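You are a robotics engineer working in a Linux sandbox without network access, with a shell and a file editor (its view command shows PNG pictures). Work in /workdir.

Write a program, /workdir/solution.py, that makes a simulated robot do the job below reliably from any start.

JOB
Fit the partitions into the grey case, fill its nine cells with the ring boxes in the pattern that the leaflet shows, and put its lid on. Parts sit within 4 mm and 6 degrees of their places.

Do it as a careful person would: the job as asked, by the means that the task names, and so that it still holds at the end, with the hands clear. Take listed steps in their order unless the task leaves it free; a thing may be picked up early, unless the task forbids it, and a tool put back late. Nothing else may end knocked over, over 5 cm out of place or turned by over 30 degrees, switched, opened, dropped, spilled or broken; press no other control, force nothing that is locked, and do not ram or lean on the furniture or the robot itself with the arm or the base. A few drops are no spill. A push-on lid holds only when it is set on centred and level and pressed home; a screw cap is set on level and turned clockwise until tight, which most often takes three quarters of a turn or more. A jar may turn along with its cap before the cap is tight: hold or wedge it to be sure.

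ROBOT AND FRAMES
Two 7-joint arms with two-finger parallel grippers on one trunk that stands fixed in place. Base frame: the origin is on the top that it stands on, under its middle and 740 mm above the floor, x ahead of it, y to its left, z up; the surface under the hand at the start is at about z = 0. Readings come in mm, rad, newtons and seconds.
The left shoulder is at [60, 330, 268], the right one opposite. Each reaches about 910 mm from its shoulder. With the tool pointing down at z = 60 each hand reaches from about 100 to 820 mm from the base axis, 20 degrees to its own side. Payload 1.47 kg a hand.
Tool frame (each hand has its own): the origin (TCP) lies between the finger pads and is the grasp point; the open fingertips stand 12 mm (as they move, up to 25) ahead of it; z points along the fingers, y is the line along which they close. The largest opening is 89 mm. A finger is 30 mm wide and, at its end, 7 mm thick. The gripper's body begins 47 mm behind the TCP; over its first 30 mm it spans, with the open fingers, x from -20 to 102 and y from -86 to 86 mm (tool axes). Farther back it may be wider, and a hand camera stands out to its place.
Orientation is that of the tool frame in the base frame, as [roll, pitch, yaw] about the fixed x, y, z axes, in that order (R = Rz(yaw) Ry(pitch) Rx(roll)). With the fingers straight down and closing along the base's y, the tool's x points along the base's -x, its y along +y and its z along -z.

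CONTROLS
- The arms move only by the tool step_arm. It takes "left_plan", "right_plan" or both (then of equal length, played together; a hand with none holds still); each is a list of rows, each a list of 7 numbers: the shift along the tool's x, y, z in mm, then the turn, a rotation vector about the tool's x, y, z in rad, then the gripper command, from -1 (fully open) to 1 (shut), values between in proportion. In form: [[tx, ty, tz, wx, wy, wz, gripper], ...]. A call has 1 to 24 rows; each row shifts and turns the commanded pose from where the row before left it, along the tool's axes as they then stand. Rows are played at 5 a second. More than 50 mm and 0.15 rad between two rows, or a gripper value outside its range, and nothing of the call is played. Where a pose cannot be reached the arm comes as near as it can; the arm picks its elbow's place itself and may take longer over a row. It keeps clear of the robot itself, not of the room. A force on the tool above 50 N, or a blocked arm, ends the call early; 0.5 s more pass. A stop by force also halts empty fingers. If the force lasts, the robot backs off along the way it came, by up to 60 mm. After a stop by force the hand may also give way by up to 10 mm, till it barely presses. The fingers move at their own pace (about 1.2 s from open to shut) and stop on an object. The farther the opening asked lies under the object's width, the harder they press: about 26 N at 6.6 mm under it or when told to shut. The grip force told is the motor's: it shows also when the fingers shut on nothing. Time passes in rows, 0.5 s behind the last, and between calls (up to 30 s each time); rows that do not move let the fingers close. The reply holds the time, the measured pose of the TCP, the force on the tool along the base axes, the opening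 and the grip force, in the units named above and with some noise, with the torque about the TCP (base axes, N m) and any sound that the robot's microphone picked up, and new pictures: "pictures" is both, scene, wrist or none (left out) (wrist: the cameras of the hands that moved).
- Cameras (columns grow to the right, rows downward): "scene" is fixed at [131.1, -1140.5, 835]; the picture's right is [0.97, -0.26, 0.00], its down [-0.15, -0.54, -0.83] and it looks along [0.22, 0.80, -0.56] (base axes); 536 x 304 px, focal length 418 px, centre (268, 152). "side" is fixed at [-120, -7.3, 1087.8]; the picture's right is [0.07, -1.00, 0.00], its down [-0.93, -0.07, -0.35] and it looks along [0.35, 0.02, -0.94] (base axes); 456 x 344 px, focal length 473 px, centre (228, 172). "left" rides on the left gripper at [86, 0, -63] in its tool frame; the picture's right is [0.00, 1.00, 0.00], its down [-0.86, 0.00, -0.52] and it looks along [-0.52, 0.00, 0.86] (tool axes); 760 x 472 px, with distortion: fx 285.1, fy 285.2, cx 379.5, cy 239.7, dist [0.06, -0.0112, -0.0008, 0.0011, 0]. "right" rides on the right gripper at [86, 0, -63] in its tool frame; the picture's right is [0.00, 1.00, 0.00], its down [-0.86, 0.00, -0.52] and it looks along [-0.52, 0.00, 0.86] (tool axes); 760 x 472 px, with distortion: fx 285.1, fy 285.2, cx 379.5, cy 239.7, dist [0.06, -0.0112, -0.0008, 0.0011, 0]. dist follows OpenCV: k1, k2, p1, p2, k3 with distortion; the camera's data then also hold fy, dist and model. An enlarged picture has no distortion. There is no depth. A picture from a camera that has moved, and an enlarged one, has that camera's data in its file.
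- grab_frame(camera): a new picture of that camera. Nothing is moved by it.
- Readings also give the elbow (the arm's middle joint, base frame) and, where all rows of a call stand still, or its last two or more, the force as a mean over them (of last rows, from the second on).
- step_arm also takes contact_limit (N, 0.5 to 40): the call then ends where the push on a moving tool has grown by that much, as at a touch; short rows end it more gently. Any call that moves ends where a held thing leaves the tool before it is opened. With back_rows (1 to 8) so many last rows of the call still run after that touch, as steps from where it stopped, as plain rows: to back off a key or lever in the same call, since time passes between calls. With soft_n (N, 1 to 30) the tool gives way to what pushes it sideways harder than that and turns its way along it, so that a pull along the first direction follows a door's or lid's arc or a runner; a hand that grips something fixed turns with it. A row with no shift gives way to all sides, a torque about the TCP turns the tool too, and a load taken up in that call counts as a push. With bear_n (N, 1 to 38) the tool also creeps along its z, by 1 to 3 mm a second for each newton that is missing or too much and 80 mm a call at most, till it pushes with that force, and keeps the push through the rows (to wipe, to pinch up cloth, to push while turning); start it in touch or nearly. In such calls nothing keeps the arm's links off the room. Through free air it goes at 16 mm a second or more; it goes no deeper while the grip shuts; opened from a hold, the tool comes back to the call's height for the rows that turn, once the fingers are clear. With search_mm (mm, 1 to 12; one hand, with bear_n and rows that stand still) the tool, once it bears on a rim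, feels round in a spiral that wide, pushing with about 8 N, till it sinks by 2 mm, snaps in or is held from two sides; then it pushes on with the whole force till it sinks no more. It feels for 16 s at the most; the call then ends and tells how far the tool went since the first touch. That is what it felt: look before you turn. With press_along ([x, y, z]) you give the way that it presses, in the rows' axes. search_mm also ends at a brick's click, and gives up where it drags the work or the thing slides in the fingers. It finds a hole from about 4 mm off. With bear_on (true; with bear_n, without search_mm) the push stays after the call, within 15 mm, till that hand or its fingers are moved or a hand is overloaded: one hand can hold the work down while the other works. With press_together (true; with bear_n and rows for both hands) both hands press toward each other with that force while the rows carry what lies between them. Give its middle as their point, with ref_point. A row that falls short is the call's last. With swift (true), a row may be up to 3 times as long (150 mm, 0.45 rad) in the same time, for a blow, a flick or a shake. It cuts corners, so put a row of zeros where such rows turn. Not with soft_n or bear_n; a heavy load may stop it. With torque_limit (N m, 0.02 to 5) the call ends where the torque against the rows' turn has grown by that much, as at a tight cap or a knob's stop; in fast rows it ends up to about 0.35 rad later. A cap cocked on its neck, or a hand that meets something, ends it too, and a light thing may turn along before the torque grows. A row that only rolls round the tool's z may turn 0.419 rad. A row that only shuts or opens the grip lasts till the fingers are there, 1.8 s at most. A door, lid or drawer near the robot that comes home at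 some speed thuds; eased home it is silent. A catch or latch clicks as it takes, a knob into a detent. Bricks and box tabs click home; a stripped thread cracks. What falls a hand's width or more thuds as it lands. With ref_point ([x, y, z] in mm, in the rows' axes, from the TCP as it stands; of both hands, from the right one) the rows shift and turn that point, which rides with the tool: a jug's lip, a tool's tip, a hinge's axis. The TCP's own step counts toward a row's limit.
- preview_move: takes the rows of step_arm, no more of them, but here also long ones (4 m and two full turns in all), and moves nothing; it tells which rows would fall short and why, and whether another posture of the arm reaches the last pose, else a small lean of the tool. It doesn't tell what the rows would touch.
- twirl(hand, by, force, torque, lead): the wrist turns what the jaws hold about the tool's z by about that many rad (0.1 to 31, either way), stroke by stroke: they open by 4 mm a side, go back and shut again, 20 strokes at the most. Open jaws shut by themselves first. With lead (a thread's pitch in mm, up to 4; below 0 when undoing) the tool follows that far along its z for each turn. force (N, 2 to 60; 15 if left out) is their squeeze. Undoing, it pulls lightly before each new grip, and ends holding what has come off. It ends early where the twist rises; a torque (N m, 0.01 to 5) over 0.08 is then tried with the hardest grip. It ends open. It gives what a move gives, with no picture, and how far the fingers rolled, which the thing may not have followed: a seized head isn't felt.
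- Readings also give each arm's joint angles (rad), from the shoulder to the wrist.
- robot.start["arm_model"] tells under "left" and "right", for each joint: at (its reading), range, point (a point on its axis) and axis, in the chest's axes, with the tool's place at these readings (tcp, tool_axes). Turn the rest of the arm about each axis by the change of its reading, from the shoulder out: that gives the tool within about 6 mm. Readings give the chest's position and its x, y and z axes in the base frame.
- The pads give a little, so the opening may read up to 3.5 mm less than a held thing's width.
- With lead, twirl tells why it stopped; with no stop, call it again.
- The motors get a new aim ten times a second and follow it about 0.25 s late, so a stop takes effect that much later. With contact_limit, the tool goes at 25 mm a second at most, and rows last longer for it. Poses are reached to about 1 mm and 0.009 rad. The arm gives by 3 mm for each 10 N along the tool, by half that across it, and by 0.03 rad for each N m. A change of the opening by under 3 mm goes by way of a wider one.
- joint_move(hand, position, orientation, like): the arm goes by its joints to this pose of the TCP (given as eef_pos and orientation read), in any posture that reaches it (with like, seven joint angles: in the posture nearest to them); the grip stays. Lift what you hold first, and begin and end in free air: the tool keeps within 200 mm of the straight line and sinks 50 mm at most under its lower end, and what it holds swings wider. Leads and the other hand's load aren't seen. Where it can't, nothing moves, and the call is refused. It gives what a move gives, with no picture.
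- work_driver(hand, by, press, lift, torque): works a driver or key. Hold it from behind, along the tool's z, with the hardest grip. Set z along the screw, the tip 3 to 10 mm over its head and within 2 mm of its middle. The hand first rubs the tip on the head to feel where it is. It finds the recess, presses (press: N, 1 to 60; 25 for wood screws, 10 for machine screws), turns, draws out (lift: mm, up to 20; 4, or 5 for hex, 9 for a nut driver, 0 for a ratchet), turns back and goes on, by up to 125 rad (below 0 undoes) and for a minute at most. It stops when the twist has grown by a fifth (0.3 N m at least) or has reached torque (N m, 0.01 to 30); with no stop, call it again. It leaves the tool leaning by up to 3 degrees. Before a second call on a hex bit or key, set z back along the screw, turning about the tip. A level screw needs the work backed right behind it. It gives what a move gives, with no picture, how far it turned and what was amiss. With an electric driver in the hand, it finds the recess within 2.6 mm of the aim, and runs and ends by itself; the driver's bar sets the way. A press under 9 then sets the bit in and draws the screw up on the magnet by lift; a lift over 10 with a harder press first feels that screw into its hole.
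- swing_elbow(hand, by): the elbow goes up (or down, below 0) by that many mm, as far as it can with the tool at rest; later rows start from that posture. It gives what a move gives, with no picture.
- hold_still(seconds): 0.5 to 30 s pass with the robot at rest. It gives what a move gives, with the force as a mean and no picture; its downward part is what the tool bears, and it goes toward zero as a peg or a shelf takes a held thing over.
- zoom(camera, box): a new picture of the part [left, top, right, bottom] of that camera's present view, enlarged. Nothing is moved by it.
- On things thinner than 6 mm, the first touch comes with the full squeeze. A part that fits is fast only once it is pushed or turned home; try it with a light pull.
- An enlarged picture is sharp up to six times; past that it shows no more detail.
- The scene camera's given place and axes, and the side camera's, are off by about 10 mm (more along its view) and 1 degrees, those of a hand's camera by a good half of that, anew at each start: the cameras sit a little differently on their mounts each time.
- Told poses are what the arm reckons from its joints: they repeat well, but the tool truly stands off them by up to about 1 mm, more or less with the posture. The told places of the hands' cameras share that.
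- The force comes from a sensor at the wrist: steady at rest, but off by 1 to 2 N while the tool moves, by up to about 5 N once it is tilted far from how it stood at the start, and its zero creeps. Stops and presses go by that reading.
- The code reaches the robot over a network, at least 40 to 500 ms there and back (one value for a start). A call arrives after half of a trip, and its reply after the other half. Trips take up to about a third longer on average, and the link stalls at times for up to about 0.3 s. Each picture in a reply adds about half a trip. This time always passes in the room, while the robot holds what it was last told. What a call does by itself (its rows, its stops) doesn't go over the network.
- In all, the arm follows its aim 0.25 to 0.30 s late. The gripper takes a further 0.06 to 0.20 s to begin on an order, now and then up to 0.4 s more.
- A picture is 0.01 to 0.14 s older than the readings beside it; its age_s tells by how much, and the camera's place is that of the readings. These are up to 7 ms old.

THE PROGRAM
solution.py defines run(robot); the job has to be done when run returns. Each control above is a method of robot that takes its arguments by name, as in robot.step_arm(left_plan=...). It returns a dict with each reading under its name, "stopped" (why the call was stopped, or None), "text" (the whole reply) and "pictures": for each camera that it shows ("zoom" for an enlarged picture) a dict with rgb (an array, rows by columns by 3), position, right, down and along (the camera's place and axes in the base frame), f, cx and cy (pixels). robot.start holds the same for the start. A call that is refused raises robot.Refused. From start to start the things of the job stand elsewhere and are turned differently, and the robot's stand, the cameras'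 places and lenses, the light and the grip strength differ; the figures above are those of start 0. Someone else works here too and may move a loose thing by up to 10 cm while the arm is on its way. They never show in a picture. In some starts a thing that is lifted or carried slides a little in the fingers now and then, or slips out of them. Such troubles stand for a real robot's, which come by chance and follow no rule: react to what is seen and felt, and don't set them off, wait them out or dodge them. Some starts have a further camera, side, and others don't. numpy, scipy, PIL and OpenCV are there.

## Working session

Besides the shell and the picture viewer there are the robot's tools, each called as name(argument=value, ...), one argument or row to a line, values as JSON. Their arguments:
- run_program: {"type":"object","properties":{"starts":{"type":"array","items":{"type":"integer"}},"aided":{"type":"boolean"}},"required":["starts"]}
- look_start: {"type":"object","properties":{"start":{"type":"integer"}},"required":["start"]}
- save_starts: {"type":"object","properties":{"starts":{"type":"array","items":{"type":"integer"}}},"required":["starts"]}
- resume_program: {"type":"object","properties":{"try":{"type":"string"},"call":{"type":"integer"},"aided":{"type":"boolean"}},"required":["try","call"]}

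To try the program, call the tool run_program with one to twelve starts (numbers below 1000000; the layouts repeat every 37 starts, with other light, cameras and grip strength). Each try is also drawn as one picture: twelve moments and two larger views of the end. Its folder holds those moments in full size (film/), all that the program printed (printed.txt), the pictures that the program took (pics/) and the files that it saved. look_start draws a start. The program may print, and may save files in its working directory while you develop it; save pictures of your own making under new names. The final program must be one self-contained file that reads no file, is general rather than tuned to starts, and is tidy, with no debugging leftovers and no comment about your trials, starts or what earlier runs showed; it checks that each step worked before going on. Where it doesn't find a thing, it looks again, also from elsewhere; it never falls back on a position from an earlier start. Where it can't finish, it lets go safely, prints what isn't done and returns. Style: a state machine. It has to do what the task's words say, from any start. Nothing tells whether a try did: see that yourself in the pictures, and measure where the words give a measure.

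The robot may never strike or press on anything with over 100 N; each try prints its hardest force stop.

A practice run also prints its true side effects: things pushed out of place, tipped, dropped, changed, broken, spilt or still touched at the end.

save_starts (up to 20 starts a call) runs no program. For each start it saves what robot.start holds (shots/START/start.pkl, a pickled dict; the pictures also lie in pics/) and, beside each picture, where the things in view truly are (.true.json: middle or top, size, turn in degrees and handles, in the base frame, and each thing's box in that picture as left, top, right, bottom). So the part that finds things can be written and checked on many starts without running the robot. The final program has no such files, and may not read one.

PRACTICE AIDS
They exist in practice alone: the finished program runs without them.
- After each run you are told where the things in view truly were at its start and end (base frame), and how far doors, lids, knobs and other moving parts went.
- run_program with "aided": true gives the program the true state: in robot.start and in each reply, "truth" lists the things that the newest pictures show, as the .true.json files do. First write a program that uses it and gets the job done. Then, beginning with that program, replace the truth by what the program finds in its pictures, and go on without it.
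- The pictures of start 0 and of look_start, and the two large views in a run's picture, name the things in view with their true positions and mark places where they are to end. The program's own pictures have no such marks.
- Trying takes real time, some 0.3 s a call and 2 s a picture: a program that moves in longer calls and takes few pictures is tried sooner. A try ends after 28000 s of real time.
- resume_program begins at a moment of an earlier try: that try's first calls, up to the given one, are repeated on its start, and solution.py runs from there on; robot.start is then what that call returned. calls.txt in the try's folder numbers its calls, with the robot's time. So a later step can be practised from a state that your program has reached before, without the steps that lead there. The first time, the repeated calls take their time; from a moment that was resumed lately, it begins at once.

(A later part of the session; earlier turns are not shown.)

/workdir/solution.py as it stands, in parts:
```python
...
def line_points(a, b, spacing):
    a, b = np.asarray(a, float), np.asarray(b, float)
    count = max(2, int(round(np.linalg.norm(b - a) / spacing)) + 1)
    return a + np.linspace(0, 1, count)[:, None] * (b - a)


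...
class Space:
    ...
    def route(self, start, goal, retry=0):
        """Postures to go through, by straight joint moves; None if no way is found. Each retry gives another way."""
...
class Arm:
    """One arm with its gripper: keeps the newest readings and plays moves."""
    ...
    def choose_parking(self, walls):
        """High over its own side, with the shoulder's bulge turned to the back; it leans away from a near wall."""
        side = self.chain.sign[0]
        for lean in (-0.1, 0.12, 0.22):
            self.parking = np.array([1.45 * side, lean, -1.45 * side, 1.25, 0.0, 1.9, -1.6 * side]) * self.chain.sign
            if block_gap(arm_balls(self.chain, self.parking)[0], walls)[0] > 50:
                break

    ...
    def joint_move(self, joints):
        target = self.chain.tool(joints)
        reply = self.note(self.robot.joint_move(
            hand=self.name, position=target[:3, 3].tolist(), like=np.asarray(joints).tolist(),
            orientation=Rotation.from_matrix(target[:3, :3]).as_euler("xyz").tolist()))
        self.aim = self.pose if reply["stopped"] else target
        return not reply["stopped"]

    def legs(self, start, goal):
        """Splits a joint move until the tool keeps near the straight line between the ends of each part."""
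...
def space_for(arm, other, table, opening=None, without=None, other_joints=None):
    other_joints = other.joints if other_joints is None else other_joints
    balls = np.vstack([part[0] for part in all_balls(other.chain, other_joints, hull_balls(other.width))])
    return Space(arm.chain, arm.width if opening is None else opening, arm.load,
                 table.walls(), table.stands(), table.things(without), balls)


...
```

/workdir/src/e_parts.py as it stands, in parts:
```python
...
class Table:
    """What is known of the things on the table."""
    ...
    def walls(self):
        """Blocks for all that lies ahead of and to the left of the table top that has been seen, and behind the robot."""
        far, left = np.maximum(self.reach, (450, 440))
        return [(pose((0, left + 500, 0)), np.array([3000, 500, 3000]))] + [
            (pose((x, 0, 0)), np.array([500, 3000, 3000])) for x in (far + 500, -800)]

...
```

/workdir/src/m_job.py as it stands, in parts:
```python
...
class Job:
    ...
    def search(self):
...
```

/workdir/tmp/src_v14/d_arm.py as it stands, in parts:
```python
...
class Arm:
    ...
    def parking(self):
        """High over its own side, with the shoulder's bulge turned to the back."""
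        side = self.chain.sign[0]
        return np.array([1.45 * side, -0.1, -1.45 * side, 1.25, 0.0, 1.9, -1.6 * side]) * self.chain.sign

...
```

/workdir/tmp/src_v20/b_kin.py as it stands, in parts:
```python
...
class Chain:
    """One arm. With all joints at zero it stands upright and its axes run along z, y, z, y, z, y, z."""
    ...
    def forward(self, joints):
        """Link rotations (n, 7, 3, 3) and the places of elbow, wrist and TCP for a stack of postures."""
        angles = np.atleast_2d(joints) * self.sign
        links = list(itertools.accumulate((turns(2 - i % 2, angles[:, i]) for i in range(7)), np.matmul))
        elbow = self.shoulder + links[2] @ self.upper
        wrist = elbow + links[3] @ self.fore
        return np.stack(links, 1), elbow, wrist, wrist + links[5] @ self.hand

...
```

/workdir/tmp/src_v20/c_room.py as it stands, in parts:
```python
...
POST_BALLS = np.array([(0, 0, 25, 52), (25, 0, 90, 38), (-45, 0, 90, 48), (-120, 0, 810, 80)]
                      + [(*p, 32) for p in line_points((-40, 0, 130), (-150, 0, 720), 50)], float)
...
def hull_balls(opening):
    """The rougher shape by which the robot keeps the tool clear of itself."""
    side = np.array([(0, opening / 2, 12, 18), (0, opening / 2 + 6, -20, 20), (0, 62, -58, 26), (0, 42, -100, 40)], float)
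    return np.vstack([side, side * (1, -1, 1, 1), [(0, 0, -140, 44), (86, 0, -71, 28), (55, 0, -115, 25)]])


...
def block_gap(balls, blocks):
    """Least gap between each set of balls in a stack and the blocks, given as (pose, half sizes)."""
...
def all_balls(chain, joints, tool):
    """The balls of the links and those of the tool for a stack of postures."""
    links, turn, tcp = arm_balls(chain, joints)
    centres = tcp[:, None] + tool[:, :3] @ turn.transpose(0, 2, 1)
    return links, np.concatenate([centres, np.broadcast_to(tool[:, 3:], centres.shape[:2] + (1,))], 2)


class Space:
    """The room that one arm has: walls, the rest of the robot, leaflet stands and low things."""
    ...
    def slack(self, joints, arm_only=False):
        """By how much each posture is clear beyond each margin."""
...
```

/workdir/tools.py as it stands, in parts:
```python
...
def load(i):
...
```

```bash
cd /workdir && python - <<'EOF'
from dev import *
s,_=load(12)
ch=Chain(s['arm_model']['left'],s['chest position'])
q0=np.array([-1.06,-1.11,0.59,2.45,0.71,1.81,-1.44]); q1=np.array([0.11,-1.33,0.21,2.22,-0.18,2.11,0.5])
T=Table(); T.reach=np.array([739.9,482.9])
for f in np.arange(0,2.3,.25):
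    q=q0+f*(q1-q0); links,tool=all_balls(ch,q,hull_balls(8)); b=np.concatenate([links[:,6:],tool],1)
    print(f,[round(float(block_gap(b,[w])[0])) for w in T.walls()],ch.tool(q)[:3,3],'elbow',ch.forward(q)[1][0])
links,tool=all_balls(ch,q1,hull_balls(8)); print(links[0])
EOF
python - <<'EOF'
import cv2,numpy as np,glob
ims=[cv2.imread(f) for f in ['/workdir/runs/044_start12/film/00_0s.png','/workdir/runs/044_start12/film/09_294s.png']+sorted(glob.glob('/workdir/runs/044_start12/pics/000_s*.png'))]
ims=[cv2.resize(i,(720,int(720*i.shape[0]/i.shape[1]))) for i in ims]
H=max(i.shape[0] for i in ims); ims=[np.pad(i,((0,H-i.shape[0]),(0,0),(0,0))) for i in ims]
while len(ims)%2: ims.append(ims[0]*0)
cv2.imwrite('/workdir/tmp/h.png',np.vstack([np.hstack(ims[i:i+2]) for i in range(0,len(ims),2)]))
EOF
```

```text
0.0 [105, 340, 172] [313.25 280.36 299.88] elbow [-33.32 103.78 437.41]
0.25 [144, 380, 111] [255.7  257.02 332.22] elbow [-103.29  137.87  426.16]
0.5 [145, 429, 66] [198.75 259.52 368.41] elbow [-160.58  193.65  414.15]
0.75 [98, 482, 43] [149.48 285.5  405.54] elbow [-198.42  266.36  401.36]
1.0 [14, 534, 36] [114.67 331.73 439.63] elbow [-211.88  349.11  387.79]
1.25 [-66, 578, 45] [101.25 392.95 466.31] elbow [-198.47  433.59  373.43]
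1.5 [-139, 565, 79] [115.18 460.63 481.55] elbow [-158.56  510.96  358.3 ]
1.75 [-204, 523, 146] [159.14 522.84 482.45] elbow [-95.46 572.84 342.43]
2.0 [-240, 460, 216] [230.2  566.05 467.83] elbow [-15.18 612.29 325.87]
2.25 [-240, 383, 236] [319.   578.5  438.49] elbow [ 74.26 624.68 308.66]
[[  60.    330.1     6.     62.  ]
 [  60.    330.1    68.     48.  ]
 [  60.    330.1   118.     48.  ]
 [  60.    330.1   168.     48.  ]
 [  60.    330.1   218.     48.  ]
 [  60.    330.1   268.     52.  ]
 [  52.32  260.52  268.     54.  ]
 [ -38.84  275.62  290.66   54.  ]
 [ -46.18  341.83  294.23   50.  ]
 [-113.75  349.29  310.93   48.  ]
 [-174.48  355.88  326.47   48.  ]
 [-211.88  349.11  387.79   52.  ]
 [-200.91  416.78  401.96   52.  ]
 [-199.21  391.68  495.77   52.  ]
 [-205.11  326.07  492.56   50.  ]
 [-141.36  304.83  544.62   45.  ]
 [-101.5   310.5   583.84   40.  ]
 [ -58.87  329.7   629.28   38.  ]
 [  -2.35  317.54  677.56   44.  ]
 [  -4.78  259.2   656.73   52.  ]
 [  67.17  246.94  682.68   44.  ]
 [  76.25  263.13  636.25   42.  ]
 [  85.33  279.33  589.83   42.  ]]
```

View /workdir/tmp/h.png

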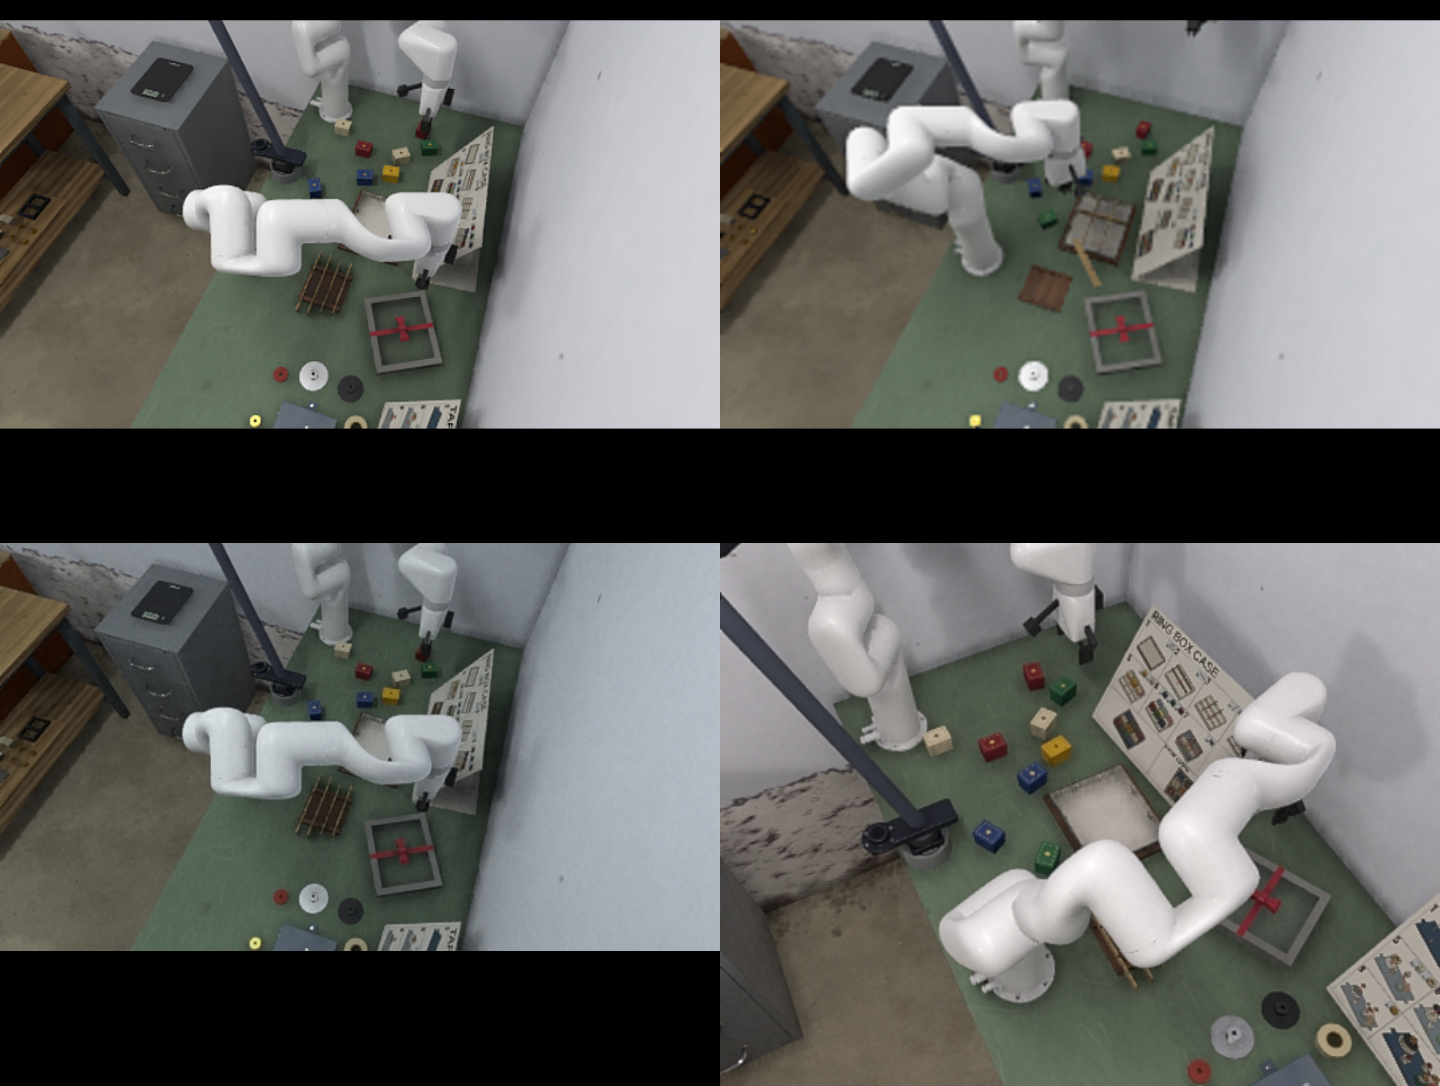

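```bash
cd /workdir && cat > t_dev.py <<'EOF'
from dev import *
import re
S={}
for f in sorted(glob.glob('runs/0[2-9]*/log.txt')):
    run=f.split('/')[1]; lay=int(run.split('start')[1])%37
    state=''
    for l in open(f):
        if l.startswith('['): state=l.split('] ')[-1].strip()
        m=re.search(r'#(\d+) CLOSE joint_move (\w+) wall (\S+) leaflet \S+ deviation (\d+) q \[(.*?)\]',l)
        if m and int(m[4])>20 and int(m[1])>3:
            if 0 not in S: S[0]=load(0)[0]
            s=S[0]; ch=Chain(s['arm_model'][m[2]],s['chest position']); q=np.array([float(x) for x in m[5].split()])
            sp=Space(ch,40,np.zeros((0,4)),[],[],[],np.array([[0,0,5000,1.]]))
            sl=sp.slack(q[None],True)[0]
            lim=np.minimum(q-ch.low,ch.high-q)
            print(run,m[1],state,m[2],'wall',m[3],'dev',m[4],'post',round(sl[2]),'self',round(sl[3]),'limit',lim.argmin(),round(lim.min(),2),q, 'STOP' if re.search(f'#{m[1]} stopped',open(f).read()) else '')
EOF
python t_dev.py | cut -c1-170
```

```text
025_start188 212 approach right wall 106 dev 24 post 215 self 110 limit 3 1.37 [ 1.11 -0.01 -0.57  1.79  0.02  1.32  0.51] 
025_start188 290 approach right wall 72 dev 21 post 192 self 114 limit 3 1.22 [ 0.28  0.   -0.2   1.94  0.    1.19  1.35] 
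025_start193 6 calibrate right wall 237 dev 38 post 235 self 116 limit 6 0.95 [ 1.44  0.   -0.57  2.02 -0.    1.12  2.1 ] 
025_start193 11 calibrate left wall 236 dev 21 post 239 self 114 limit 6 0.83 [ 1.49 -0.01 -0.57  1.96 -0.    1.2  -2.22] 
025_start193 110 carry left wall 228 dev 28 post 193 self 116 limit 3 1.11 [ 0.2  -0.03  0.48  2.05  0.01  1.12 -0.91] 
025_start196 201 approach right wall 246 dev 33 post 81 self 121 limit 6 0.56 [ 1.02 -0.03  0.22  2.4   0.01  0.77  2.49] 
025_start197 193 search right wall 242 dev 50 post 184 self 117 limit 6 1.17 [1.15 0.02 0.08 1.96 0.31 1.05 1.88] 
025_start198 77 carry left wall 255 dev 31 post 202 self 121 limit 3 0.68 [ 0.82  0.   -0.14  2.48 -0.02  0.66  0.47] STOP
025_start203 137 carry right wall 233 dev 32 post 210 self 121 limit 3 0.74 [ 1.02  0.01 -0.51  2.42  0.01  0.71  2.07] 
032_start20 60 hand_over right wall 218 dev 23 post 25 self 42 limit 5 0.67 [ 1.97  0.85 -0.77  1.67 -0.16  2.44 -2.12] 
032_start20 61 hand_over right wall 182 dev 87 post 119 self 29 limit 3 0.39 [ 2.2  -1.14 -0.5   2.77  0.8   2.28 -0.98] 
034_start0 246 search left wall 90 dev 21 post 173 self 70 limit 0 0.51 [ 2.54 -0.87  0.11  2.19  0.17  2.1   0.3 ] 
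034_start6 138 examine left wall 138 dev 36 post 212 self 119 limit 3 0.95 [-0.35 -0.02 -0.12  2.21 -0.01  0.95 -1.68] 
035_start0 472 carry right wall 41 dev 121 post 181 self 59 limit 5 0.77 [-0.05 -0.78 -0.71  1.06  0.15  2.34  0.21] 
036_start0 146 approach left wall 202 dev 36 post 81 self 121 limit 3 0.78 [ 0.67 -0.02  0.59  2.38  0.01  0.77 -0.85] 
036_start0 303 search left wall 192 dev 22 post 198 self 115 limit 6 0.76 [ 0.71 -0.02  0.15  2.02  0.    1.14 -2.29] 
036_start0 325 search left wall 92 dev 25 post 62 self 79 limit 0 0.53 [ 2.52 -0.91 -0.17  2.02 -0.15  2.02 -0.01] 
036_start0 326 search left wall 46 dev 28 post 55 self 55 limit 3 0.36 [ 2.46 -1.26 -0.28  2.8  -0.26  1.59  0.01] 
036_start0 365 search right wall 108 dev 127 post 193 self 99 limit 6 0.36 [ 0.21  0.72  0.1   0.81 -0.28  1.62 -2.69] STOP
036_start0 400 search left wall 96 dev 54 post 193 self 117 limit 3 1.57 [ 0.24  0.43 -0.31  1.52  0.06  1.06 -1.01] STOP
036_start0 567 search right wall 93 dev 84 post 198 self 103 limit 3 1.14 [-0.04  0.51 -0.13  1.09  0.07  1.53 -0.95] STOP
036_start0 568 search right wall 94 dev 279 post 198 self 108 limit 3 1.34 [-0.02  0.38 -0.01  1.29  0.18  1.4  -0.64] STOP
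036_start0 587 search right wall 86 dev 57 post 192 self 113 limit 6 0.76 [ 0.41  0.46 -0.48  1.3  -0.03  1.22 -2.29] STOP
036_start0 588 search right wall 88 dev 147 post 192 self 116 limit 6 1.22 [ 0.39  0.36 -0.43  1.46 -0.01  1.1  -1.83] STOP
036_start0 676 search right wall 85 dev 94 post 199 self 110 limit 6 0.86 [-0.06  0.44  0.12  1.2   0.18  1.32  2.19] STOP
036_start0 684 search left wall 87 dev 78 post 193 self 113 limit 6 0.69 [ 0.29  0.45 -0.46  1.28 -0.03  1.22 -2.36] STOP
036_start0 686 search right wall 85 dev 46 post 192 self 116 limit 6 0.66 [ 0.34  0.43 -0.44  1.38 -0.01  1.1  -2.39] STOP
036_start0 687 search right wall 85 dev 122 post 192 self 118 limit 6 1.25 [ 0.39  0.34 -0.46  1.52  0.03  1.01 -1.8 ] STOP
036_start0 709 search left wall 86 dev 100 post 192 self 114 limit 3 1.42 [ 0.33  0.36 -0.39  1.37  0.28  1.2   1.58] STOP
036_start0 727 search right wall 104 dev 218 post 172 self 53 limit 5 0.67 [-0.25 -0.85 -0.12  1.88  0.57  2.44  0.16] 
036_start0 729 search right wall 94 dev 36 post 201 self 98 limit 3 1.02 [-0.11  0.56  0.02  0.97  0.04  1.65  0.71] STOP
036_start6 172 search left wall 147 dev 24 post 209 self 115 limit 3 1.19 [-0.3   0.03 -0.07  1.97  0.    1.14 -1.15] 
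036_start6 384 examine left wall 157 dev 301 post 108 self 54 limit 0 0.06 [ 2.99 -0.89  0.08  1.89  2.52 -1.18 -2.29] 
036_start6 385 examine left wall 143 dev 93 post -4 self 106 limit 6 0.37 [ 2.5  -0.98 -0.01  2.04  2.5  -0.2  -2.68] 
036_start6 391 examine left wall 99 dev 216 post 128 self 59 limit 0 0.49 [ 2.56 -0.8   0.53  1.99  2.12 -1.1  -2.41] 
036_start6 557 search left wall 153 dev 255 post 194 self 100 limit 3 0.92 [ 0.16  0.58 -0.56  0.87  0.33  1.6   0.87] STOP
036_start6 657 search left wall 148 dev 375 post 194 self 112 limit 3 1.26 [ 0.15  0.45  0.15  1.21 -0.18  1.26 -1.46] STOP
036_start6 867 search right wall 153 dev 50 post 194 self 112 limit 6 0.92 [ 0.57  0.52 -0.47  1.22 -0.04  1.26 -2.13] STOP
036_start6 871 search left wall 160 dev 498 post 196 self 111 limit 3 0.47 [ 0.05  0.58 -0.67  0.42  0.28  1.28 -1.51] STOP
036_start6 872 search left wall 149 dev 325 post 197 self 113 limit 3 0.6 [ 0.03  0.57 -0.64  0.55  0.26  1.24 -1.71] STOP
036_start6 873 search left wall 147 dev 643 post 195 self 113 limit 3 0.68 [ 0.08  0.53 -0.64  0.63  0.23  1.21 -1.74] STOP
037_start0 219 approach left wall 185 dev 34 post 192 self 119 limit 3 0.95 [ 0.32  0.02  0.41  2.21 -0.06  0.91 -1.01] 
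037_start6 130 examine left wall 213 dev 42 post 193 self 119 limit 6 0.93 [ 0.41 -0.01  0.14  2.2   0.    0.96  2.12] 
037_start7 241 examine right wall 245 dev 33 post 212 self 119 limit 3 0.96 [ 1.05 -0.02 -0.21  2.2  -0.01  0.95  2.06] 
037_start7 481 carry left wall 259 dev 246 post 199 self 120 limit 6 0.92 [0.73 0.07 0.2  2.19 0.02 0.89 2.13] STOP
037_start7 502 examine left wall 255 dev 24 post 202 self 119 limit 6 0.63 [ 0.82 -0.03  0.03  2.22 -0.    0.95  2.42] 
038_start3 11 calibrate left wall 206 dev 27 post 217 self 114 limit 6 0.96 [ 1.14  0.04 -0.08  1.9   0.01  1.2  -2.09] 
038_start3 194 approach right wall 105 dev 24 post 215 self 110 limit 3 1.37 [ 1.12 -0.01 -0.58  1.79  0.03  1.33  0.52] 
038_start4 89 search left wall 45 dev 21 post 39 self 101 limit 0 0.89 [ 2.16 -0.58 -0.3   2.13 -0.16  1.57  1.91] 
038_start4 91 search left wall 45 dev 21 post 39 self 101 limit 0 0.89 [ 2.16 -0.58 -0.3   2.13 -0.16  1.57  1.91] 
038_start4 93 search left wall 45 dev 21 post 39 self 101 limit 0 0.89 [ 2.16 -0.58 -0.3   2.13 -0.16  1.57  1.91] 
038_start5 255 search right wall 242 dev 23 post 69 self 82 limit 0 0.71 [ 2.34 -0.79 -0.5   2.16  0.04  1.96  0.56] 
038_start8 136 carry left wall 228 dev 26 post 193 self 116 limit 3 1.11 [ 0.29 -0.03  0.38  2.05  0.01  1.11 -0.9 ] 
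040_start13 272 examine left wall 247 dev 25 post 196 self 119 limit 6 0.44 [0.63 0.01 0.06 2.17 0.   0.96 2.61] 
040_start17 6 calibrate right wall 236 dev 36 post 245 self 116 limit 6 0.61 [ 1.58 -0.01 -0.71  2.03 -0.01  1.12  2.44] 
040_start17 134 approach right wall 237 dev 21 post 50 self 121 limit 3 0.78 [ 1.73 -0.01 -0.32  2.38 -0.01  0.78  1.96] 
040_start18 21 search left wall 58 dev 37 post 68 self 74 limit 0 0.38 [ 2.67 -0.91 -0.3   1.98 -0.26  2.03  1.58] 
040_start18 22 search left wall 33 dev 43 post 48 self 37 limit 3 0.41 [ 2.59 -1.25 -0.46  2.75 -0.44  1.61  1.63] 
040_start21 201 approach right wall 130 dev 39 post 196 self 110 limit 3 1.36 [ 0.64 -0.02 -0.1   1.8   0.    1.31 -0.25] 
040_start23 312 carry right wall 250 dev 21 post 206 self 106 limit 6 0.61 [ 0.93  0.   -0.05  1.71  0.    1.44  2.44] 
040_start23 327 examine right wall 250 dev 21 post 206 self 119 limit 3 1.0 [ 0.93  0.02 -0.2   2.16  0.01  0.96 -0.85] 
040_start24 15 calibrate left wall 128 dev 28 post 243 self 115 limit 3 1.16 [ 1.81  0.02 -0.82  2.    0.02  1.13 -0.24] 
042_start32 89 approach left wall 201 dev 28 post 42 self 121 limit 3 0.76 [ 1.2  -0.02  0.29  2.4   0.01  0.76  1.05] 
042_start32 200 approach right wall 132 dev 37 post 198 self 110 limit 3 1.37 [ 0.71 -0.02 -0.18  1.79  0.02  1.32 -1.05] 
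042_start34 92 search left wall 41 dev 21 post 38 self 100 limit 0 0.8 [ 2.25 -0.64 -0.34  2.16 -0.2   1.59  1.96] 
042_start34 93 search left wall 36 dev 41 post 94 self 77 limit 0 0.48 [ 2.57 -1.13 -0.41  2.46 -0.43  1.95  1.04] 
042_start34 94 search left wall 45 dev 22 post 168 self 36 limit 0 0.42 [ 2.63 -0.95  0.07  2.44  0.15  1.94  0.34] 
042_start34 95 search left wall 40 dev 22 post 165 self 31 limit 0 0.42 [ 2.63 -1.    0.08  2.63  0.16  1.79  0.33] 
042_start34 107 search left wall 149 dev 22 post 190 self 117 limit 3 1.16 [ 0.96 -0.03  0.2   2.    0.6   1.04  1.68] 
042_start35 314 search right wall 103 dev 25 post 198 self 115 limit 6 0.7 [-0.04 -0.04  0.04  2.04  0.01  1.13  2.35] 
044_start1 80 search left wall 45 dev 21 post 147 self 37 limit 0 0.45 [ 2.6  -0.95  0.04  2.62  0.11  1.77  0.27] 
044_start12 136 search left wall 52 dev 22 post 143 self 112 limit 3 0.78 [-1.07 -0.62  0.81  2.38  0.46  1.26 -2.1 ] 
044_start12 139 search left wall 106 dev 31 post 32 self 76 limit 3 0.71 [-1.06 -1.11  0.59  2.45  0.71  1.81 -1.44] 
044_start12 140 search left wall 14 dev 470 post 185 self 74 limit 1 0.69 [ 0.11 -1.33  0.21  2.22 -0.18  2.11  0.5 ] STOP
044_start20 136 search left wall 238 dev 21 post 126 self 64 limit 3 0.81 [ 1.86 -1.04  0.09  2.35 -0.19  1.98  0.64] 
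045_start12 148 search right wall 206 dev 47 post 192 self 105 limit 3 1.57 [ 0.42 -0.03  0.16  1.59  0.31  1.46  0.04] 
```

```bash
cd /workdir && cat t_guard.py | head -30; grep -h "stopped joint_move" runs/036_start0/log.txt runs/036_start6/log.txt runs/037*/log.txt | cut -c1-200 | head -8; grep -c "stopped joint_move" runs/03[7-9]*/log.txt runs/04*/log.txt | grep -v ":0"; grep -h "REFUSED" runs/03[7-9]*/log.txt runs/04*/log.txt | awk '{$1="";print}' | cut -c1-100 | sort | uniq -c | sort -rn | head -20
```

```text
from dev import *
from scipy.optimize import minimize
out,model,chest=pickle.load(open('runs/024_start86/guard.pkl','rb'))
ch={n:Chain(model[n],chest) for n in ('left','right')}
out=[o for o in out if o['slack'][2]-5>o['slack'][3] and o['pick'][0,3]>-20]
ok=np.array(['no clear posture' not in o['text'] for o in out]); op=np.array([o['opening'] for o in out])
foot=[]
for o in out:
    oth='left' if o['arm']=='right' else 'right'
    f=np.vstack([arm_balls(ch[o['arm']],o['q'])[0][0,:7],arm_balls(ch[oth],o['other'])[0][0,:7]])
    foot.append(moved_balls(inverse(o['pick']),f))
foot=np.array(foot)
def hull(p,w):
    side=np.array([(0,p[0]*w/2+p[1],p[2],p[3]),(0,p[4]*w/2+p[5],p[6],p[7]),(0,p[8]*w/2+p[9],p[10],p[11]),(0,p[12],p[13],p[14])])
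    return np.vstack([side,side*(1,-1,1,1),[(0,0,-140,p[15]),(p[16],0,p[17],p[18]),(55,0,-115,p[19])]])
p0=np.array([1,0,12,18, 1,6,-20,20, 0,62,-58,26, 42,-100,40, 44,86,-71,28,25.])
sd=np.array([.3,10,8,6, .3,10,8,6, .3,10,8,6, 10,10,6, 6,8,8,6,6.])
def gaps(p):
    g=np.zeros(len(out))
    for w in (14,48,70):
        g[op==w]=ball_gap(np.broadcast_to(hull(p,w),((op==w).sum(),11,4)),foot[op==w])
    return g-26
def loss(x):
    p=p0+x*sd; pr=0.005+0.955/(1+np.exp(-(gaps(p)+14)/1.2))
    return -np.log(np.where(ok,pr,1-pr)).sum()+0.5*(x**2).sum()
best=min((minimize(loss,np.random.default_rng(k).normal(0,.4,20)*(k>0),method='BFGS') for k in range(6)),key=lambda r:r.fun)
p=p0+best.x*sd; print(best.fun,loss(np.zeros(20)),p)
for P in (p0,p):
    g=gaps(P); print([f"{lo}:{ok[(g>=lo)&(g<lo+3)].sum()}/{((g>=lo)&(g<lo+3)).sum()}" for lo in range(-29,16,3)])
g=gaps(p)
    #365 stopped joint_move: stopped (right hand): the force on the tool passed its limit at 50 N (the readings are from after the stop); the commanded pose is now the measured one pos [ 698.5 -219.1 
    #398 stopped joint_move: stopped (left hand): the force on the tool passed its limit at 50 N (the readings are from after the stop); the commanded pose is now the measured one pos [716.7 394.7 282
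    #400 stopped joint_move: stopped (left hand): the force on the tool passed its limit at 63 N (the readings are from after the stop); the commanded pose is now the measured one pos [685.  350.5 231
    #567 stopped joint_move: stopped (right hand): the force on the tool passed its limit at 50 N (the readings are from after the stop); the commanded pose is now the measured one pos [ 668.4 -404.4 
    #568 stopped joint_move: stopped (right hand): the force on the tool passed its limit at 50 N (the readings are from after the stop); the commanded pose is now the measured one pos [ 661.1 -308.  
    #587 stopped joint_move: stopped (right hand): the force on the tool passed its limit at 50 N (the readings are from after the stop); the commanded pose is now the measured one pos [ 700.4 -347.9 
    #588 stopped joint_move: stopped (right hand): the force on the tool passed its limit at 50 N (the readings are from after the stop); the commanded pose is now the measured one pos [ 691.2 -334.9 
    #676 stopped joint_move: stopped (right hand): the force on the tool passed its limit at 55 N (the readings are from after the stop); the commanded pose is now the measured one pos [ 696.8 -266.5 
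runs/037_start7/log.txt:1
runs/040_start23/log.txt:1
runs/044_start12/log.txt:1
      8  REFUSED joint_move right [ 12.2 21.8 240.7] it found no way there; nothing moved
      4  REFUSED joint_move right [ 13. 3.2 240.5] it found no way there; nothing moved
      4  REFUSED joint_move right [ 12.4 -7.6 240.8] it found no way there; nothing moved
      4  REFUSED joint_move right [ 12.1 -4. 240.9] it found no way there; nothing moved
      4  REFUSED joint_move left [ 13.5 -7.5 240.2] it found no way there; nothing moved
      4  REFUSED joint_move left [ 13.5 -17.5 240.2] it found no way there; nothing moved
      4  REFUSED joint_move left [ 12.4 -24.7 240.2] it found no way there; nothing moved
      4  REFUSED joint_move left [ 12.2 20.1 240.6] it found no way there; nothing moved
      4  REFUSED joint_move left [ 12.2 -7.1 240.5] it found no way there; nothing moved
```

```bash
cd /workdir && cat > e9.py <<'EOF'


def run(robot):
    import pickle
    readings = dict(robot.start)
    arms = [Arm(robot, n, readings) for n in ("left", "right")]
    table = Table(); table.reach = np.array([470., 800.])
    for a in arms:
        a.choose_parking(table.walls()); a.joint_move(a.parking)
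    dice, out = np.random.default_rng(1), []
    def move(arm, q, kind, extra=None):
        q0, t0 = arm.joints, readings["t"]
        try:
            ok = arm.joint_move(q)
        except robot.Refused:
            ok = None
        out.append(dict(arm=arm.name, kind=kind, q0=q0, like=q, got=arm.joints, ok=ok, dt=readings["t"] - t0, width=arm.width))
        return ok and np.abs(arm.joints - q).max() < 0.4
    for arm, other in (arms, arms[::-1]):
        space = space_for(arm, other, table)
        def slack(Q):
            s = space.slack(Q, True); s[:, 1] = arm.chain.forward(Q)[3][:, 2] - 260
            return s
        def sample(n):
            Q = dice.uniform(arm.chain.low + 0.25, arm.chain.high - 0.25, (n, 7))
            Q[:, 5] = np.abs(Q[:, 5]) * np.sign(arm.parking[5])
            s = slack(Q)
            return Q[(s[:, [0, 1, 3]].min(1) > 25) & (s[:, 2] > 70) & (s[:, 2] < 170)]
        done = 0
        while done < 70:
            A = sample(300)
            for a in A:
                b = np.clip(a + dice.normal(0, 0.6, 7), arm.chain.low + 0.2, arm.chain.high - 0.2)
                s = slack(line_points(a, b, 0.03))
                if s[:, [0, 1, 3]].min() < 20 or s[-1, 2] < 60 or not -5 < s[:, 2].min() < 50 or len(arm.legs(a, b)) > 1:
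                    continue
                space.MARGINS = Space.MARGINS + (0, 0, 55, 10, 0, 0, 0)
                way = space.route(arm.joints, a)
                space.MARGINS = Space.MARGINS
                if way is None:
                    continue
                if all(move(arm, leg, "way") for leg in [leg for p, q in zip([arm.joints] + way, way) for leg in arm.legs(p, q)]):
                    move(arm, b, "test"); done += 1
                pickle.dump((out, robot.start["arm_model"], robot.start["chest position"]), open("guard.pkl", "wb"))
        space.MARGINS = Space.MARGINS + (0, 0, 40, 0, 0, 0, 0)
        way = space.route(arm.joints, arm.parking) or []
        all(move(arm, leg, "way") for leg in [leg for p, q in zip([arm.joints] + way, way) for leg in arm.legs(p, q)])
    print(len(out))
EOF
cat src/[a-m]_*.py e9.py > solution.py; python - <<'EOF'
import time,numpy as np
from dev import *
s,_=load(20); ch=Chain(s['arm_model']['left'],s['chest position'])
table=Table(); table.reach=np.array([470.,800.])
sp=Space(ch,88,np.zeros((0,4)),table.walls(),[],[],np.array([[0,0,5000,1.]]))
dice=np.random.default_rng(0); t=time.time(); n=0;m=0
def slack(Q):
    s=sp.slack(Q,True); s[:,1]=ch.forward(Q)[3][:,2]-260; return s
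for i in range(20):
    Q=dice.uniform(ch.low+.25,ch.high-.25,(300,7)); Q[:,5]=np.abs(Q[:,5]); s=slack(Q)
    for a in Q[(s[:,[0,1,3]].min(1)>25)&(s[:,2]>70)&(s[:,2]<170)]:
        m+=1; b=np.clip(a+dice.normal(0,.6,7),ch.low+.2,ch.high-.2); s=slack(line_points(a,b,.03))
        n+= not(s[:,[0,1,3]].min()<20 or s[-1,2]<60 or not -5<s[:,2].min()<50)
print(m,n,time.time()-t)
EOF
```

```text
231 5 0.35599708557128906
```

run_program(
  starts=[20],
  aided=true,
)

```text
start 20: the program ran to its end; ended at 1886 s after 877 calls; force stops 0; side effects: none; picture: runs/046_start20/film.png
truly, at the start (base frame, mm): long partition middle [179.0, 135.0, 17.0], turned -90.0 degrees; short partition middle [247.0, 135.0, 17.0], turned -90.0 degrees; long partition middle [213.0, 135.0, 17.0], turned -90.0 degrees; short partition middle [281.0, 135.0, 17.0], turned -90.0 degrees; red ring box middle [17.0, 454.0, 20.0], turned -81.0 degrees; green ring box middle [430.0, 774.0, 20.0], turned -115.0 degrees; blue ring box middle [218.0, 570.0, 20.0], turned 73.0 degrees; cream ring box middle [399.0, 693.0, 20.0], turned -61.0 degrees; yellow ring box middle [367.0, 600.0, 20.0], turned -72.0 degrees; cream ring box middle [148.0, 792.0, 20.0], turned 178.0 degrees; blue ring box middle [111.0, 466.0, 20.0], turned -121.0 degrees; green ring box middle [210.0, 691.0, 20.0], turned -165.0 degrees; red ring box middle [18.0, 602.0, 20.0], turned 38.0 degrees; window lid middle [455.0, 69.0, 24.0], turned -153.0 degrees; keeper disc middle [395.0, -115.0, 8.0], turned -90.0 degrees; small tape reel middle [440.0, -205.0, 10.0], turned -90.0 degrees
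truly, at the end (base frame, mm): long partition middle [179.0, 135.0, 17.0], turned -90.0 degrees; short partition middle [247.0, 135.0, 17.0], turned -90.0 degrees; long partition middle [213.0, 135.0, 17.0], turned -90.0 degrees; short partition middle [281.0, 135.0, 17.0], turned -90.0 degrees; red ring box middle [17.0, 454.0, 20.0], turned -81.0 degrees; green ring box middle [430.0, 774.0, 20.0], turned -115.0 degrees; blue ring box middle [218.0, 570.0, 20.0], turned 73.0 degrees; cream ring box middle [399.0, 693.0, 20.0], turned -61.0 degrees; yellow ring box middle [367.0, 600.0, 20.0], turned -72.0 degrees; cream ring box middle [148.0, 792.0, 20.0], turned 178.0 degrees; blue ring box middle [111.0, 466.0, 20.0], turned -121.0 degrees; green ring box middle [210.0, 691.0, 20.0], turned -165.0 degrees; red ring box middle [18.0, 602.0, 20.0], turned 38.0 degrees; window lid middle [455.0, 69.0, 24.0], turned -153.0 degrees; tape feed leaflet middle [589.0, -330.0, 133.0], turned -90.0 degrees
875
```

```bash
cd /workdir && cat > t_g2.py <<'EOF'
from dev import *
out,model,chest=pickle.load(open('runs/046_start20/guard.pkl','rb'))
ch={n:Chain(model[n],chest) for n in ('left','right')}
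rows=[]
for o in out:
    c=ch[o['arm']]; Q=line_points(o['q0'],o['like'],0.02)
    links,tool=all_balls(c,Q,hull_balls(o['width'])); both=np.concatenate([links[:,6:],tool],1)
    G=np.linalg.norm(both[:,:,None,:3]-POST_BALLS[:,:3],axis=3)-both[:,:,None,3]-POST_BALLS[:,3]
    i,j,k=np.unravel_index(G.argmin(),G.shape)
    sp=Space(c,o['width'],np.zeros((0,4)),[],[],[],np.array([[0,0,5000,1.]])); self_=sp.slack(Q,True)[:,3].min()
    dev=np.abs(o['got']-o['like']).max(); span=np.abs(o['q0']-o['like']).max()
    rows.append((G.min(),j+6,k,both[i,j,:3],self_,o['ok'],dev,o['dt'],span,o['kind'],o['arm'],Q[i]))
rows.sort(key=lambda r:r[0])
for r in rows:
    if r[9]=='test' and r[0]<16 or not r[5] or r[6]>0.3: print(f"gap {r[0]:.0f} ball {r[1]} post {r[2]} at {np.round(r[3])} self {r[4]:.0f} ok {r[5]} dev {r[6]:.2f} dt {r[7]:.1f} span {r[8]:.2f} {r[9]} {r[10]}")
for lo in range(0,60,5):
    R=[r for r in rows if lo<=r[0]<lo+5]; print(lo,len(R),sum(not r[5] or r[6]>.3 for r in R))
print(len(rows),sum(r[0]>60 for r in rows),sum(r[0]>60 and (not r[5] or r[6]>.3) for r in rows))
EOF
python t_g2.py
```

```text
gap -20 ball 32 post 3 at [-49.  51. 801.] self 25 ok True dev 0.36 dt 1.6 span 0.60 test left
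gap -3 ball 20 post 3 at [ -7. -19. 848.] self 116 ok True dev 0.09 dt 2.9 span 1.70 test right
gap -1 ball 23 post 14 at [-99. -36. 618.] self 28 ok True dev 0.01 dt 3.1 span 2.05 test right
gap 1 ball 23 post 3 at [-112.  -97.  794.] self 79 ok True dev 0.01 dt 2.6 span 1.57 test right
gap 3 ball 19 post 3 at [-45. 107. 845.] self 90 ok True dev 0.01 dt 2.8 span 1.14 test left
gap 4 ball 29 post 3 at [-40.  75. 820.] self 117 ok True dev 0.11 dt 1.7 span 0.82 test left
gap 4 ball 32 post 3 at [-61. -71. 874.] self 44 ok True dev 0.06 dt 2.5 span 0.88 test right
gap 5 ball 20 post 3 at [ -64. -104.  759.] self 55 ok True dev 0.01 dt 2.3 span 1.30 test right
gap 5 ball 25 post 10 at [-57.  49. 436.] self 46 ok True dev 0.04 dt 1.8 span 0.99 test left
gap 5 ball 18 post 3 at [ -6.  52. 841.] self 115 ok True dev 0.03 dt 1.9 span 0.98 test left
gap 6 ball 32 post 3 at [-33.  44. 869.] self 44 ok True dev 0.24 dt 2.1 span 1.08 test left
gap 7 ball 20 post 3 at [ -43. -107.  812.] self 118 ok True dev 0.02 dt 2.9 span 1.23 test right
gap 8 ball 30 post 3 at [-98. -77. 909.] self 117 ok True dev 0.01 dt 2.1 span 1.16 test right
gap 8 ball 23 post 3 at [-90.  37. 904.] self 107 ok True dev 0.02 dt 1.4 span 0.59 test right
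gap 9 ball 20 post 3 at [-49.  95. 870.] self 121 ok True dev 0.04 dt 1.4 span 0.61 test left
gap 10 ball 20 post 3 at [ -62. -120.  813.] self 114 ok True dev 0.05 dt 2.6 span 0.96 test right
gap 11 ball 12 post 9 at [-38.  76. 407.] self 111 ok True dev 0.01 dt 2.1 span 1.24 test left
gap 11 ball 23 post 3 at [-16. -26. 791.] self 109 ok True dev 3.06 dt 4.5 span 0.93 test right
gap 12 ball 27 post 3 at [-48. -62. 866.] self 96 ok True dev 0.05 dt 1.8 span 0.77 test right
gap 13 ball 18 post 3 at [ -7.  76. 796.] self 74 ok True dev 0.01 dt 2.3 span 1.37 test left
gap 14 ball 19 post 3 at [ 20.  30. 842.] self 114 ok True dev 0.08 dt 2.4 span 0.80 test left
gap 14 ball 19 post 3 at [ 16.  43. 844.] self 121 ok True dev 0.03 dt 2.0 span 1.03 test left
gap 16 ball 17 post 3 at [-16. -84. 805.] self 96 ok True dev 0.03 dt 3.4 span 1.61 test right
gap 17 ball 12 post 10 at [-44.  87. 422.] self 96 ok True dev 0.44 dt 1.9 span 1.07 test left
gap 22 ball 20 post 13 at [-60. -71. 601.] self 59 ok True dev 0.52 dt 2.0 span 0.73 test right
gap 25 ball 23 post 3 at [-24.  76. 818.] self 66 ok True dev 0.46 dt 2.9 span 1.20 test right
gap 25 ball 27 post 11 at [-67.  64. 485.] self 54 ok True dev 2.18 dt 4.2 span 1.20 test left
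gap 31 ball 20 post 11 at [-21. -63. 497.] self 80 ok True dev 2.95 dt 8.1 span 0.52 test right
gap 33 ball 27 post 3 at [-22. -62. 749.] self 121 ok True dev 4.09 dt 6.4 span 0.91 test right
gap 33 ball 23 post 3 at [ -9. -40. 867.] self 113 ok True dev 1.99 dt 3.5 span 1.14 test right
gap 33 ball 27 post 13 at [-49.  22. 604.] self 97 ok None dev 0.81 dt 0.0 span 0.81 test left
gap 34 ball 20 post 3 at [  1.  80. 872.] self 116 ok True dev 1.00 dt 3.0 span 1.32 test left
gap 35 ball 27 post 14 at [-63. -38. 654.] self 118 ok True dev 0.86 dt 2.1 span 0.92 test right
gap 36 ball 20 post 13 at [-80. 103. 566.] self 62 ok True dev 4.86 dt 6.0 span 1.10 test left
gap 42 ball 29 post 3 at [-54.  15. 942.] self 110 ok True dev 0.92 dt 2.9 span 1.03 test right
gap 44 ball 27 post 3 at [ -66. -120.  758.] self 31 ok True dev 0.71 dt 2.3 span 1.30 test right
gap 47 ball 23 post 3 at [-20.  57. 722.] self 98 ok True dev 0.96 dt 3.4 span 0.86 test left
gap 49 ball 14 post 13 at [-57. 113. 579.] self 80 ok None dev 1.11 dt 0.0 span 1.11 test left
gap 49 ball 19 post 3 at [ 24.  97. 862.] self 98 ok True dev 0.63 dt 2.6 span 0.98 test left
gap 50 ball 12 post 10 at [ -7. -96. 454.] self 118 ok True dev 1.63 dt 3.4 span 0.71 test right
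gap 53 ball 12 post 11 at [ -56. -129.  467.] self 54 ok True dev 1.06 dt 2.0 span 1.12 test right
gap 56 ball 18 post 3 at [  5. 109. 879.] self 108 ok True dev 0.65 dt 2.0 span 0.97 way left
gap 61 ball 20 post 3 at [ -25. -154.  775.] self 85 ok True dev 1.46 dt 4.9 span 1.64 way right
gap 62 ball 19 post 3 at [ 62.  61. 838.] self 96 ok True dev 0.38 dt 3.7 span 2.03 way left
gap 63 ball 19 post 3 at [ -80. -180.  746.] self 29 ok True dev 3.42 dt 5.7 span 0.54 way right
gap 63 ball 12 post 10 at [ 20. -88. 451.] self 92 ok True dev 3.03 dt 4.2 span 2.01 way right
gap 64 ball 32 post 12 at [-11.  62. 557.] self 50 ok True dev 0.74 dt 2.6 span 1.50 way left
gap 68 ball 23 post 11 at [ -57. -108.  474.] self 88 ok True dev 2.48 dt 4.5 span 1.44 way right
gap 68 ball 18 post 3 at [ 43. -89. 859.] self 112 ok True dev 0.34 dt 1.3 span 0.42 way right
gap 68 ball 32 post 3 at [-56. 159. 852.] self 48 ok None dev 2.77 dt 0.0 span 2.77 way left
gap 68 ball 20 post 3 at [ 70. -23. 830.] self 120 ok True dev 2.87 dt 7.3 span 1.03 way right
gap 69 ball 19 post 3 at [ 73. -41. 848.] self 116 ok True dev 0.38 dt 1.6 span 0.51 way right
gap 70 ball 27 post 3 at [-116.  147.  892.] self 86 ok True dev 0.37 dt 2.5 span 0.72 way left
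gap 70 ball 29 post 3 at [-27.  14. 959.] self 108 ok True dev 0.30 dt 3.0 span 1.50 way left
gap 70 ball 18 post 3 at [ 56. -79. 835.] self 120 ok True dev 0.34 dt 4.3 span 3.18 way right
gap 74 ball 12 post 7 at [ 84.  28. 310.] self 118 ok True dev 2.56 dt 4.1 span 0.54 way left
gap 74 ball 23 post 3 at [ 17. -11. 707.] self 11 ok None dev 0.68 dt 0.0 span 0.68 way right
gap 74 ball 20 post 3 at [-104.  150.  939.] self 95 ok True dev 0.35 dt 2.1 span 1.10 way left
gap 77 ball 18 post 3 at [ 47. -98. 866.] self 108 ok True dev 1.08 dt 3.1 span 0.44 way right
gap 78 ball 18 post 3 at [ 54.  84. 870.] self 112 ok True dev 0.77 dt 2.4 span 1.23 way left
gap 78 ball 18 post 3 at [ 68.  68. 836.] self 115 ok True dev 0.35 dt 2.6 span 1.69 way left
gap 78 ball 19 post 3 at [-77. 157. 677.] self 31 ok None dev 0.54 dt 0.0 span 0.54 way left
gap 79 ball 32 post 3 at [-25. 143. 882.] self 115 ok None dev 0.81 dt 0.0 span 0.81 way right
gap 80 ball 30 post 3 at [-22. 173. 794.] self 27 ok True dev 0.34 dt 2.4 span 0.83 way left
gap 81 ball 19 post 3 at [ 71. -78. 864.] self 114 ok True dev 0.53 dt 2.1 span 1.19 way right
gap 82 ball 25 post 3 at [ 12. 130. 844.] self 120 ok True dev 0.74 dt 1.9 span 0.98 way right
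gap 84 ball 23 post 3 at [-194. -159.  858.] self 59 ok True dev 0.34 dt 1.6 span 0.92 way right
gap 85 ball 19 post 3 at [ 91.  37. 776.] self 114 ok True dev 0.34 dt 1.6 span 0.77 way right
gap 85 ball 18 post 3 at [  4. 152. 881.] self 120 ok True dev 1.09 dt 2.9 span 1.34 way left
gap 86 ball 18 post 3 at [-40. 175. 893.] self 121 ok True dev 0.41 dt 3.3 span 1.60 way left
gap 86 ball 17 post 11 at [ 40. -48. 509.] self 83 ok None dev 1.11 dt 0.0 span 1.11 way right
gap 87 ball 32 post 3 at [ -7. -59. 957.] self 112 ok True dev 0.46 dt 1.7 span 0.93 way right
gap 91 ball 18 post 3 at [ 95.  -2. 811.] self 108 ok None dev 0.69 dt 0.0 span 0.69 way left
gap 91 ball 27 post 3 at [-149.   97.  970.] self 104 ok True dev 0.57 dt 1.9 span 0.90 way left
gap 93 ball 18 post 3 at [  41. -127.  881.] self 116 ok None dev 0.72 dt 0.0 span 0.72 way right
gap 93 ball 20 post 3 at [ 28. 106. 928.] self 116 ok True dev 1.24 dt 2.3 span 1.31 way left
gap 93 ball 20 post 3 at [ 96.  20. 809.] self 116 ok True dev 0.35 dt 6.7 span 5.17 way left
gap 94 ball 19 post 3 at [ 97.  18. 751.] self 109 ok True dev 0.64 dt 1.4 span 0.85 way right
gap 97 ball 18 post 3 at [ 42. 143. 859.] self 110 ok True dev 1.10 dt 1.8 span 0.51 way left
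gap 98 ball 18 post 3 at [ -67. -204.  880.] self 71 ok True dev 1.08 dt 3.4 span 2.54 way right
gap 103 ball 19 post 3 at [ 18. 170. 894.] self 116 ok True dev 0.44 dt 3.8 span 1.36 way left
gap 106 ball 25 post 13 at [ -55. -150.  579.] self 79 ok None dev 0.67 dt 0.0 span 0.67 way right
gap 107 ball 20 post 3 at [-55. 182. 936.] self 120 ok True dev 0.41 dt 2.4 span 1.32 way left
gap 110 ball 31 post 3 at [  40. -138.  709.] self 112 ok True dev 2.46 dt 3.5 span 1.12 way right
gap 110 ball 26 post 13 at [ -58. -169.  594.] self 79 ok None dev 1.11 dt 0.0 span 1.11 way right
gap 111 ball 19 post 3 at [ -24. -205.  899.] self 103 ok True dev 0.31 dt 2.1 span 1.19 way right
gap 114 ball 12 post 11 at [ 36. 136. 503.] self 73 ok True dev 3.05 dt 4.0 span 0.68 way left
gap 114 ball 23 post 3 at [  2. -93. 957.] self 102 ok True dev 0.95 dt 4.5 span 1.91 way right
gap 115 ball 18 post 3 at [-104. -216.  709.] self 43 ok True dev 2.62 dt 4.5 span 0.80 way right
gap 125 ball 32 post 3 at [ 30.  34. 985.] self 116 ok True dev 0.42 dt 2.0 span 0.99 way left
gap 126 ball 27 post 12 at [  29. -103.  529.] self 101 ok True dev 3.13 dt 4.8 span 0.91 way right
gap 130 ball 30 post 3 at [-37. 236. 813.] self 38 ok None dev 1.10 dt 0.0 span 1.10 way left
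gap 138 ball 20 post 3 at [ -63. -241.  897.] self 113 ok True dev 2.88 dt 3.7 span 2.38 way right
gap 138 ball 19 post 3 at [ 103. -134.  884.] self 120 ok True dev 0.36 dt 1.6 span 0.85 way right
gap 143 ball 19 post 3 at [  36. -206.  904.] self 100 ok True dev 0.62 dt 1.8 span 0.95 way right
gap 149 ball 20 post 3 at [-164. -256.  893.] self 120 ok True dev 0.54 dt 2.5 span 0.65 way right
gap 149 ball 20 post 3 at [-162. -257.  893.] self 121 ok True dev 0.60 dt 1.7 span 0.91 way right
gap 155 ball 18 post 3 at [  3. 231. 905.] self 115 ok True dev 0.60 dt 2.0 span 0.93 way left
gap 155 ball 19 post 3 at [  47. -220.  888.] self 65 ok None dev 0.83 dt 0.0 span 0.83 way right
gap 178 ball 19 post 3 at [101. 215. 842.] self 80 ok True dev 0.40 dt 2.5 span 0.68 way left
gap 181 ball 25 post 3 at [ -22. -153. 1031.] self 119 ok True dev 1.52 dt 2.8 span 1.76 way right
gap 186 ball 20 post 3 at [151. 144. 771.] self 73 ok True dev 2.93 dt 6.8 span 1.36 way left
gap 190 ball 7 post 8 at [  10. -262.  346.] self 82 ok True dev 3.61 dt 6.1 span 1.10 way right
gap 191 ball 7 post 8 at [  46. -247.  347.] self 56 ok None dev 1.24 dt 0.0 span 1.24 way right
gap 194 ball 7 post 8 at [  40. -253.  352.] self 48 ok None dev 0.77 dt 0.0 span 0.77 way right
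gap 195 ball 19 post 3 at [  92. -229.  907.] self 98 ok True dev 0.53 dt 2.8 span 1.40 way right
gap 196 ball 19 post 3 at [ 13. 282. 913.] self 114 ok True dev 0.51 dt 2.0 span 1.12 way left
gap 197 ball 6 post 6 at [ 37. 264. 268.] self 119 ok True dev 0.35 dt 2.2 span 0.90 way left
gap 198 ball 6 post 6 at [  28. -268.  268.] self 105 ok True dev 0.80 dt 2.3 span 0.61 way right
gap 199 ball 19 post 3 at [  94. -233.  907.] self 96 ok True dev 0.50 dt 4.3 span 2.83 way right
gap 212 ball 6 post 6 at [  78. -262.  268.] self 58 ok None dev 1.02 dt 0.0 span 1.02 way right
gap 212 ball 12 post 12 at [  9. 267. 563.] self 121 ok True dev 0.62 dt 2.7 span 1.08 way left
gap 232 ball 25 post 3 at [ -99.  236. 1051.] self 121 ok True dev 0.43 dt 2.1 span 1.05 way left
gap 236 ball 6 post 7 at [ -9. 316. 268.] self 120 ok True dev 0.51 dt 2.8 span 1.08 way left
gap 241 ball 6 post 6 at [108. 279. 268.] self 69 ok True dev 0.50 dt 2.3 span 0.58 way left
0 5 0
5 8 0
10 6 1
15 9 1
20 15 3
25 10 0
30 17 5
35 8 2
40 17 2
45 22 4
50 19 1
55 8 1
872 725 73
```

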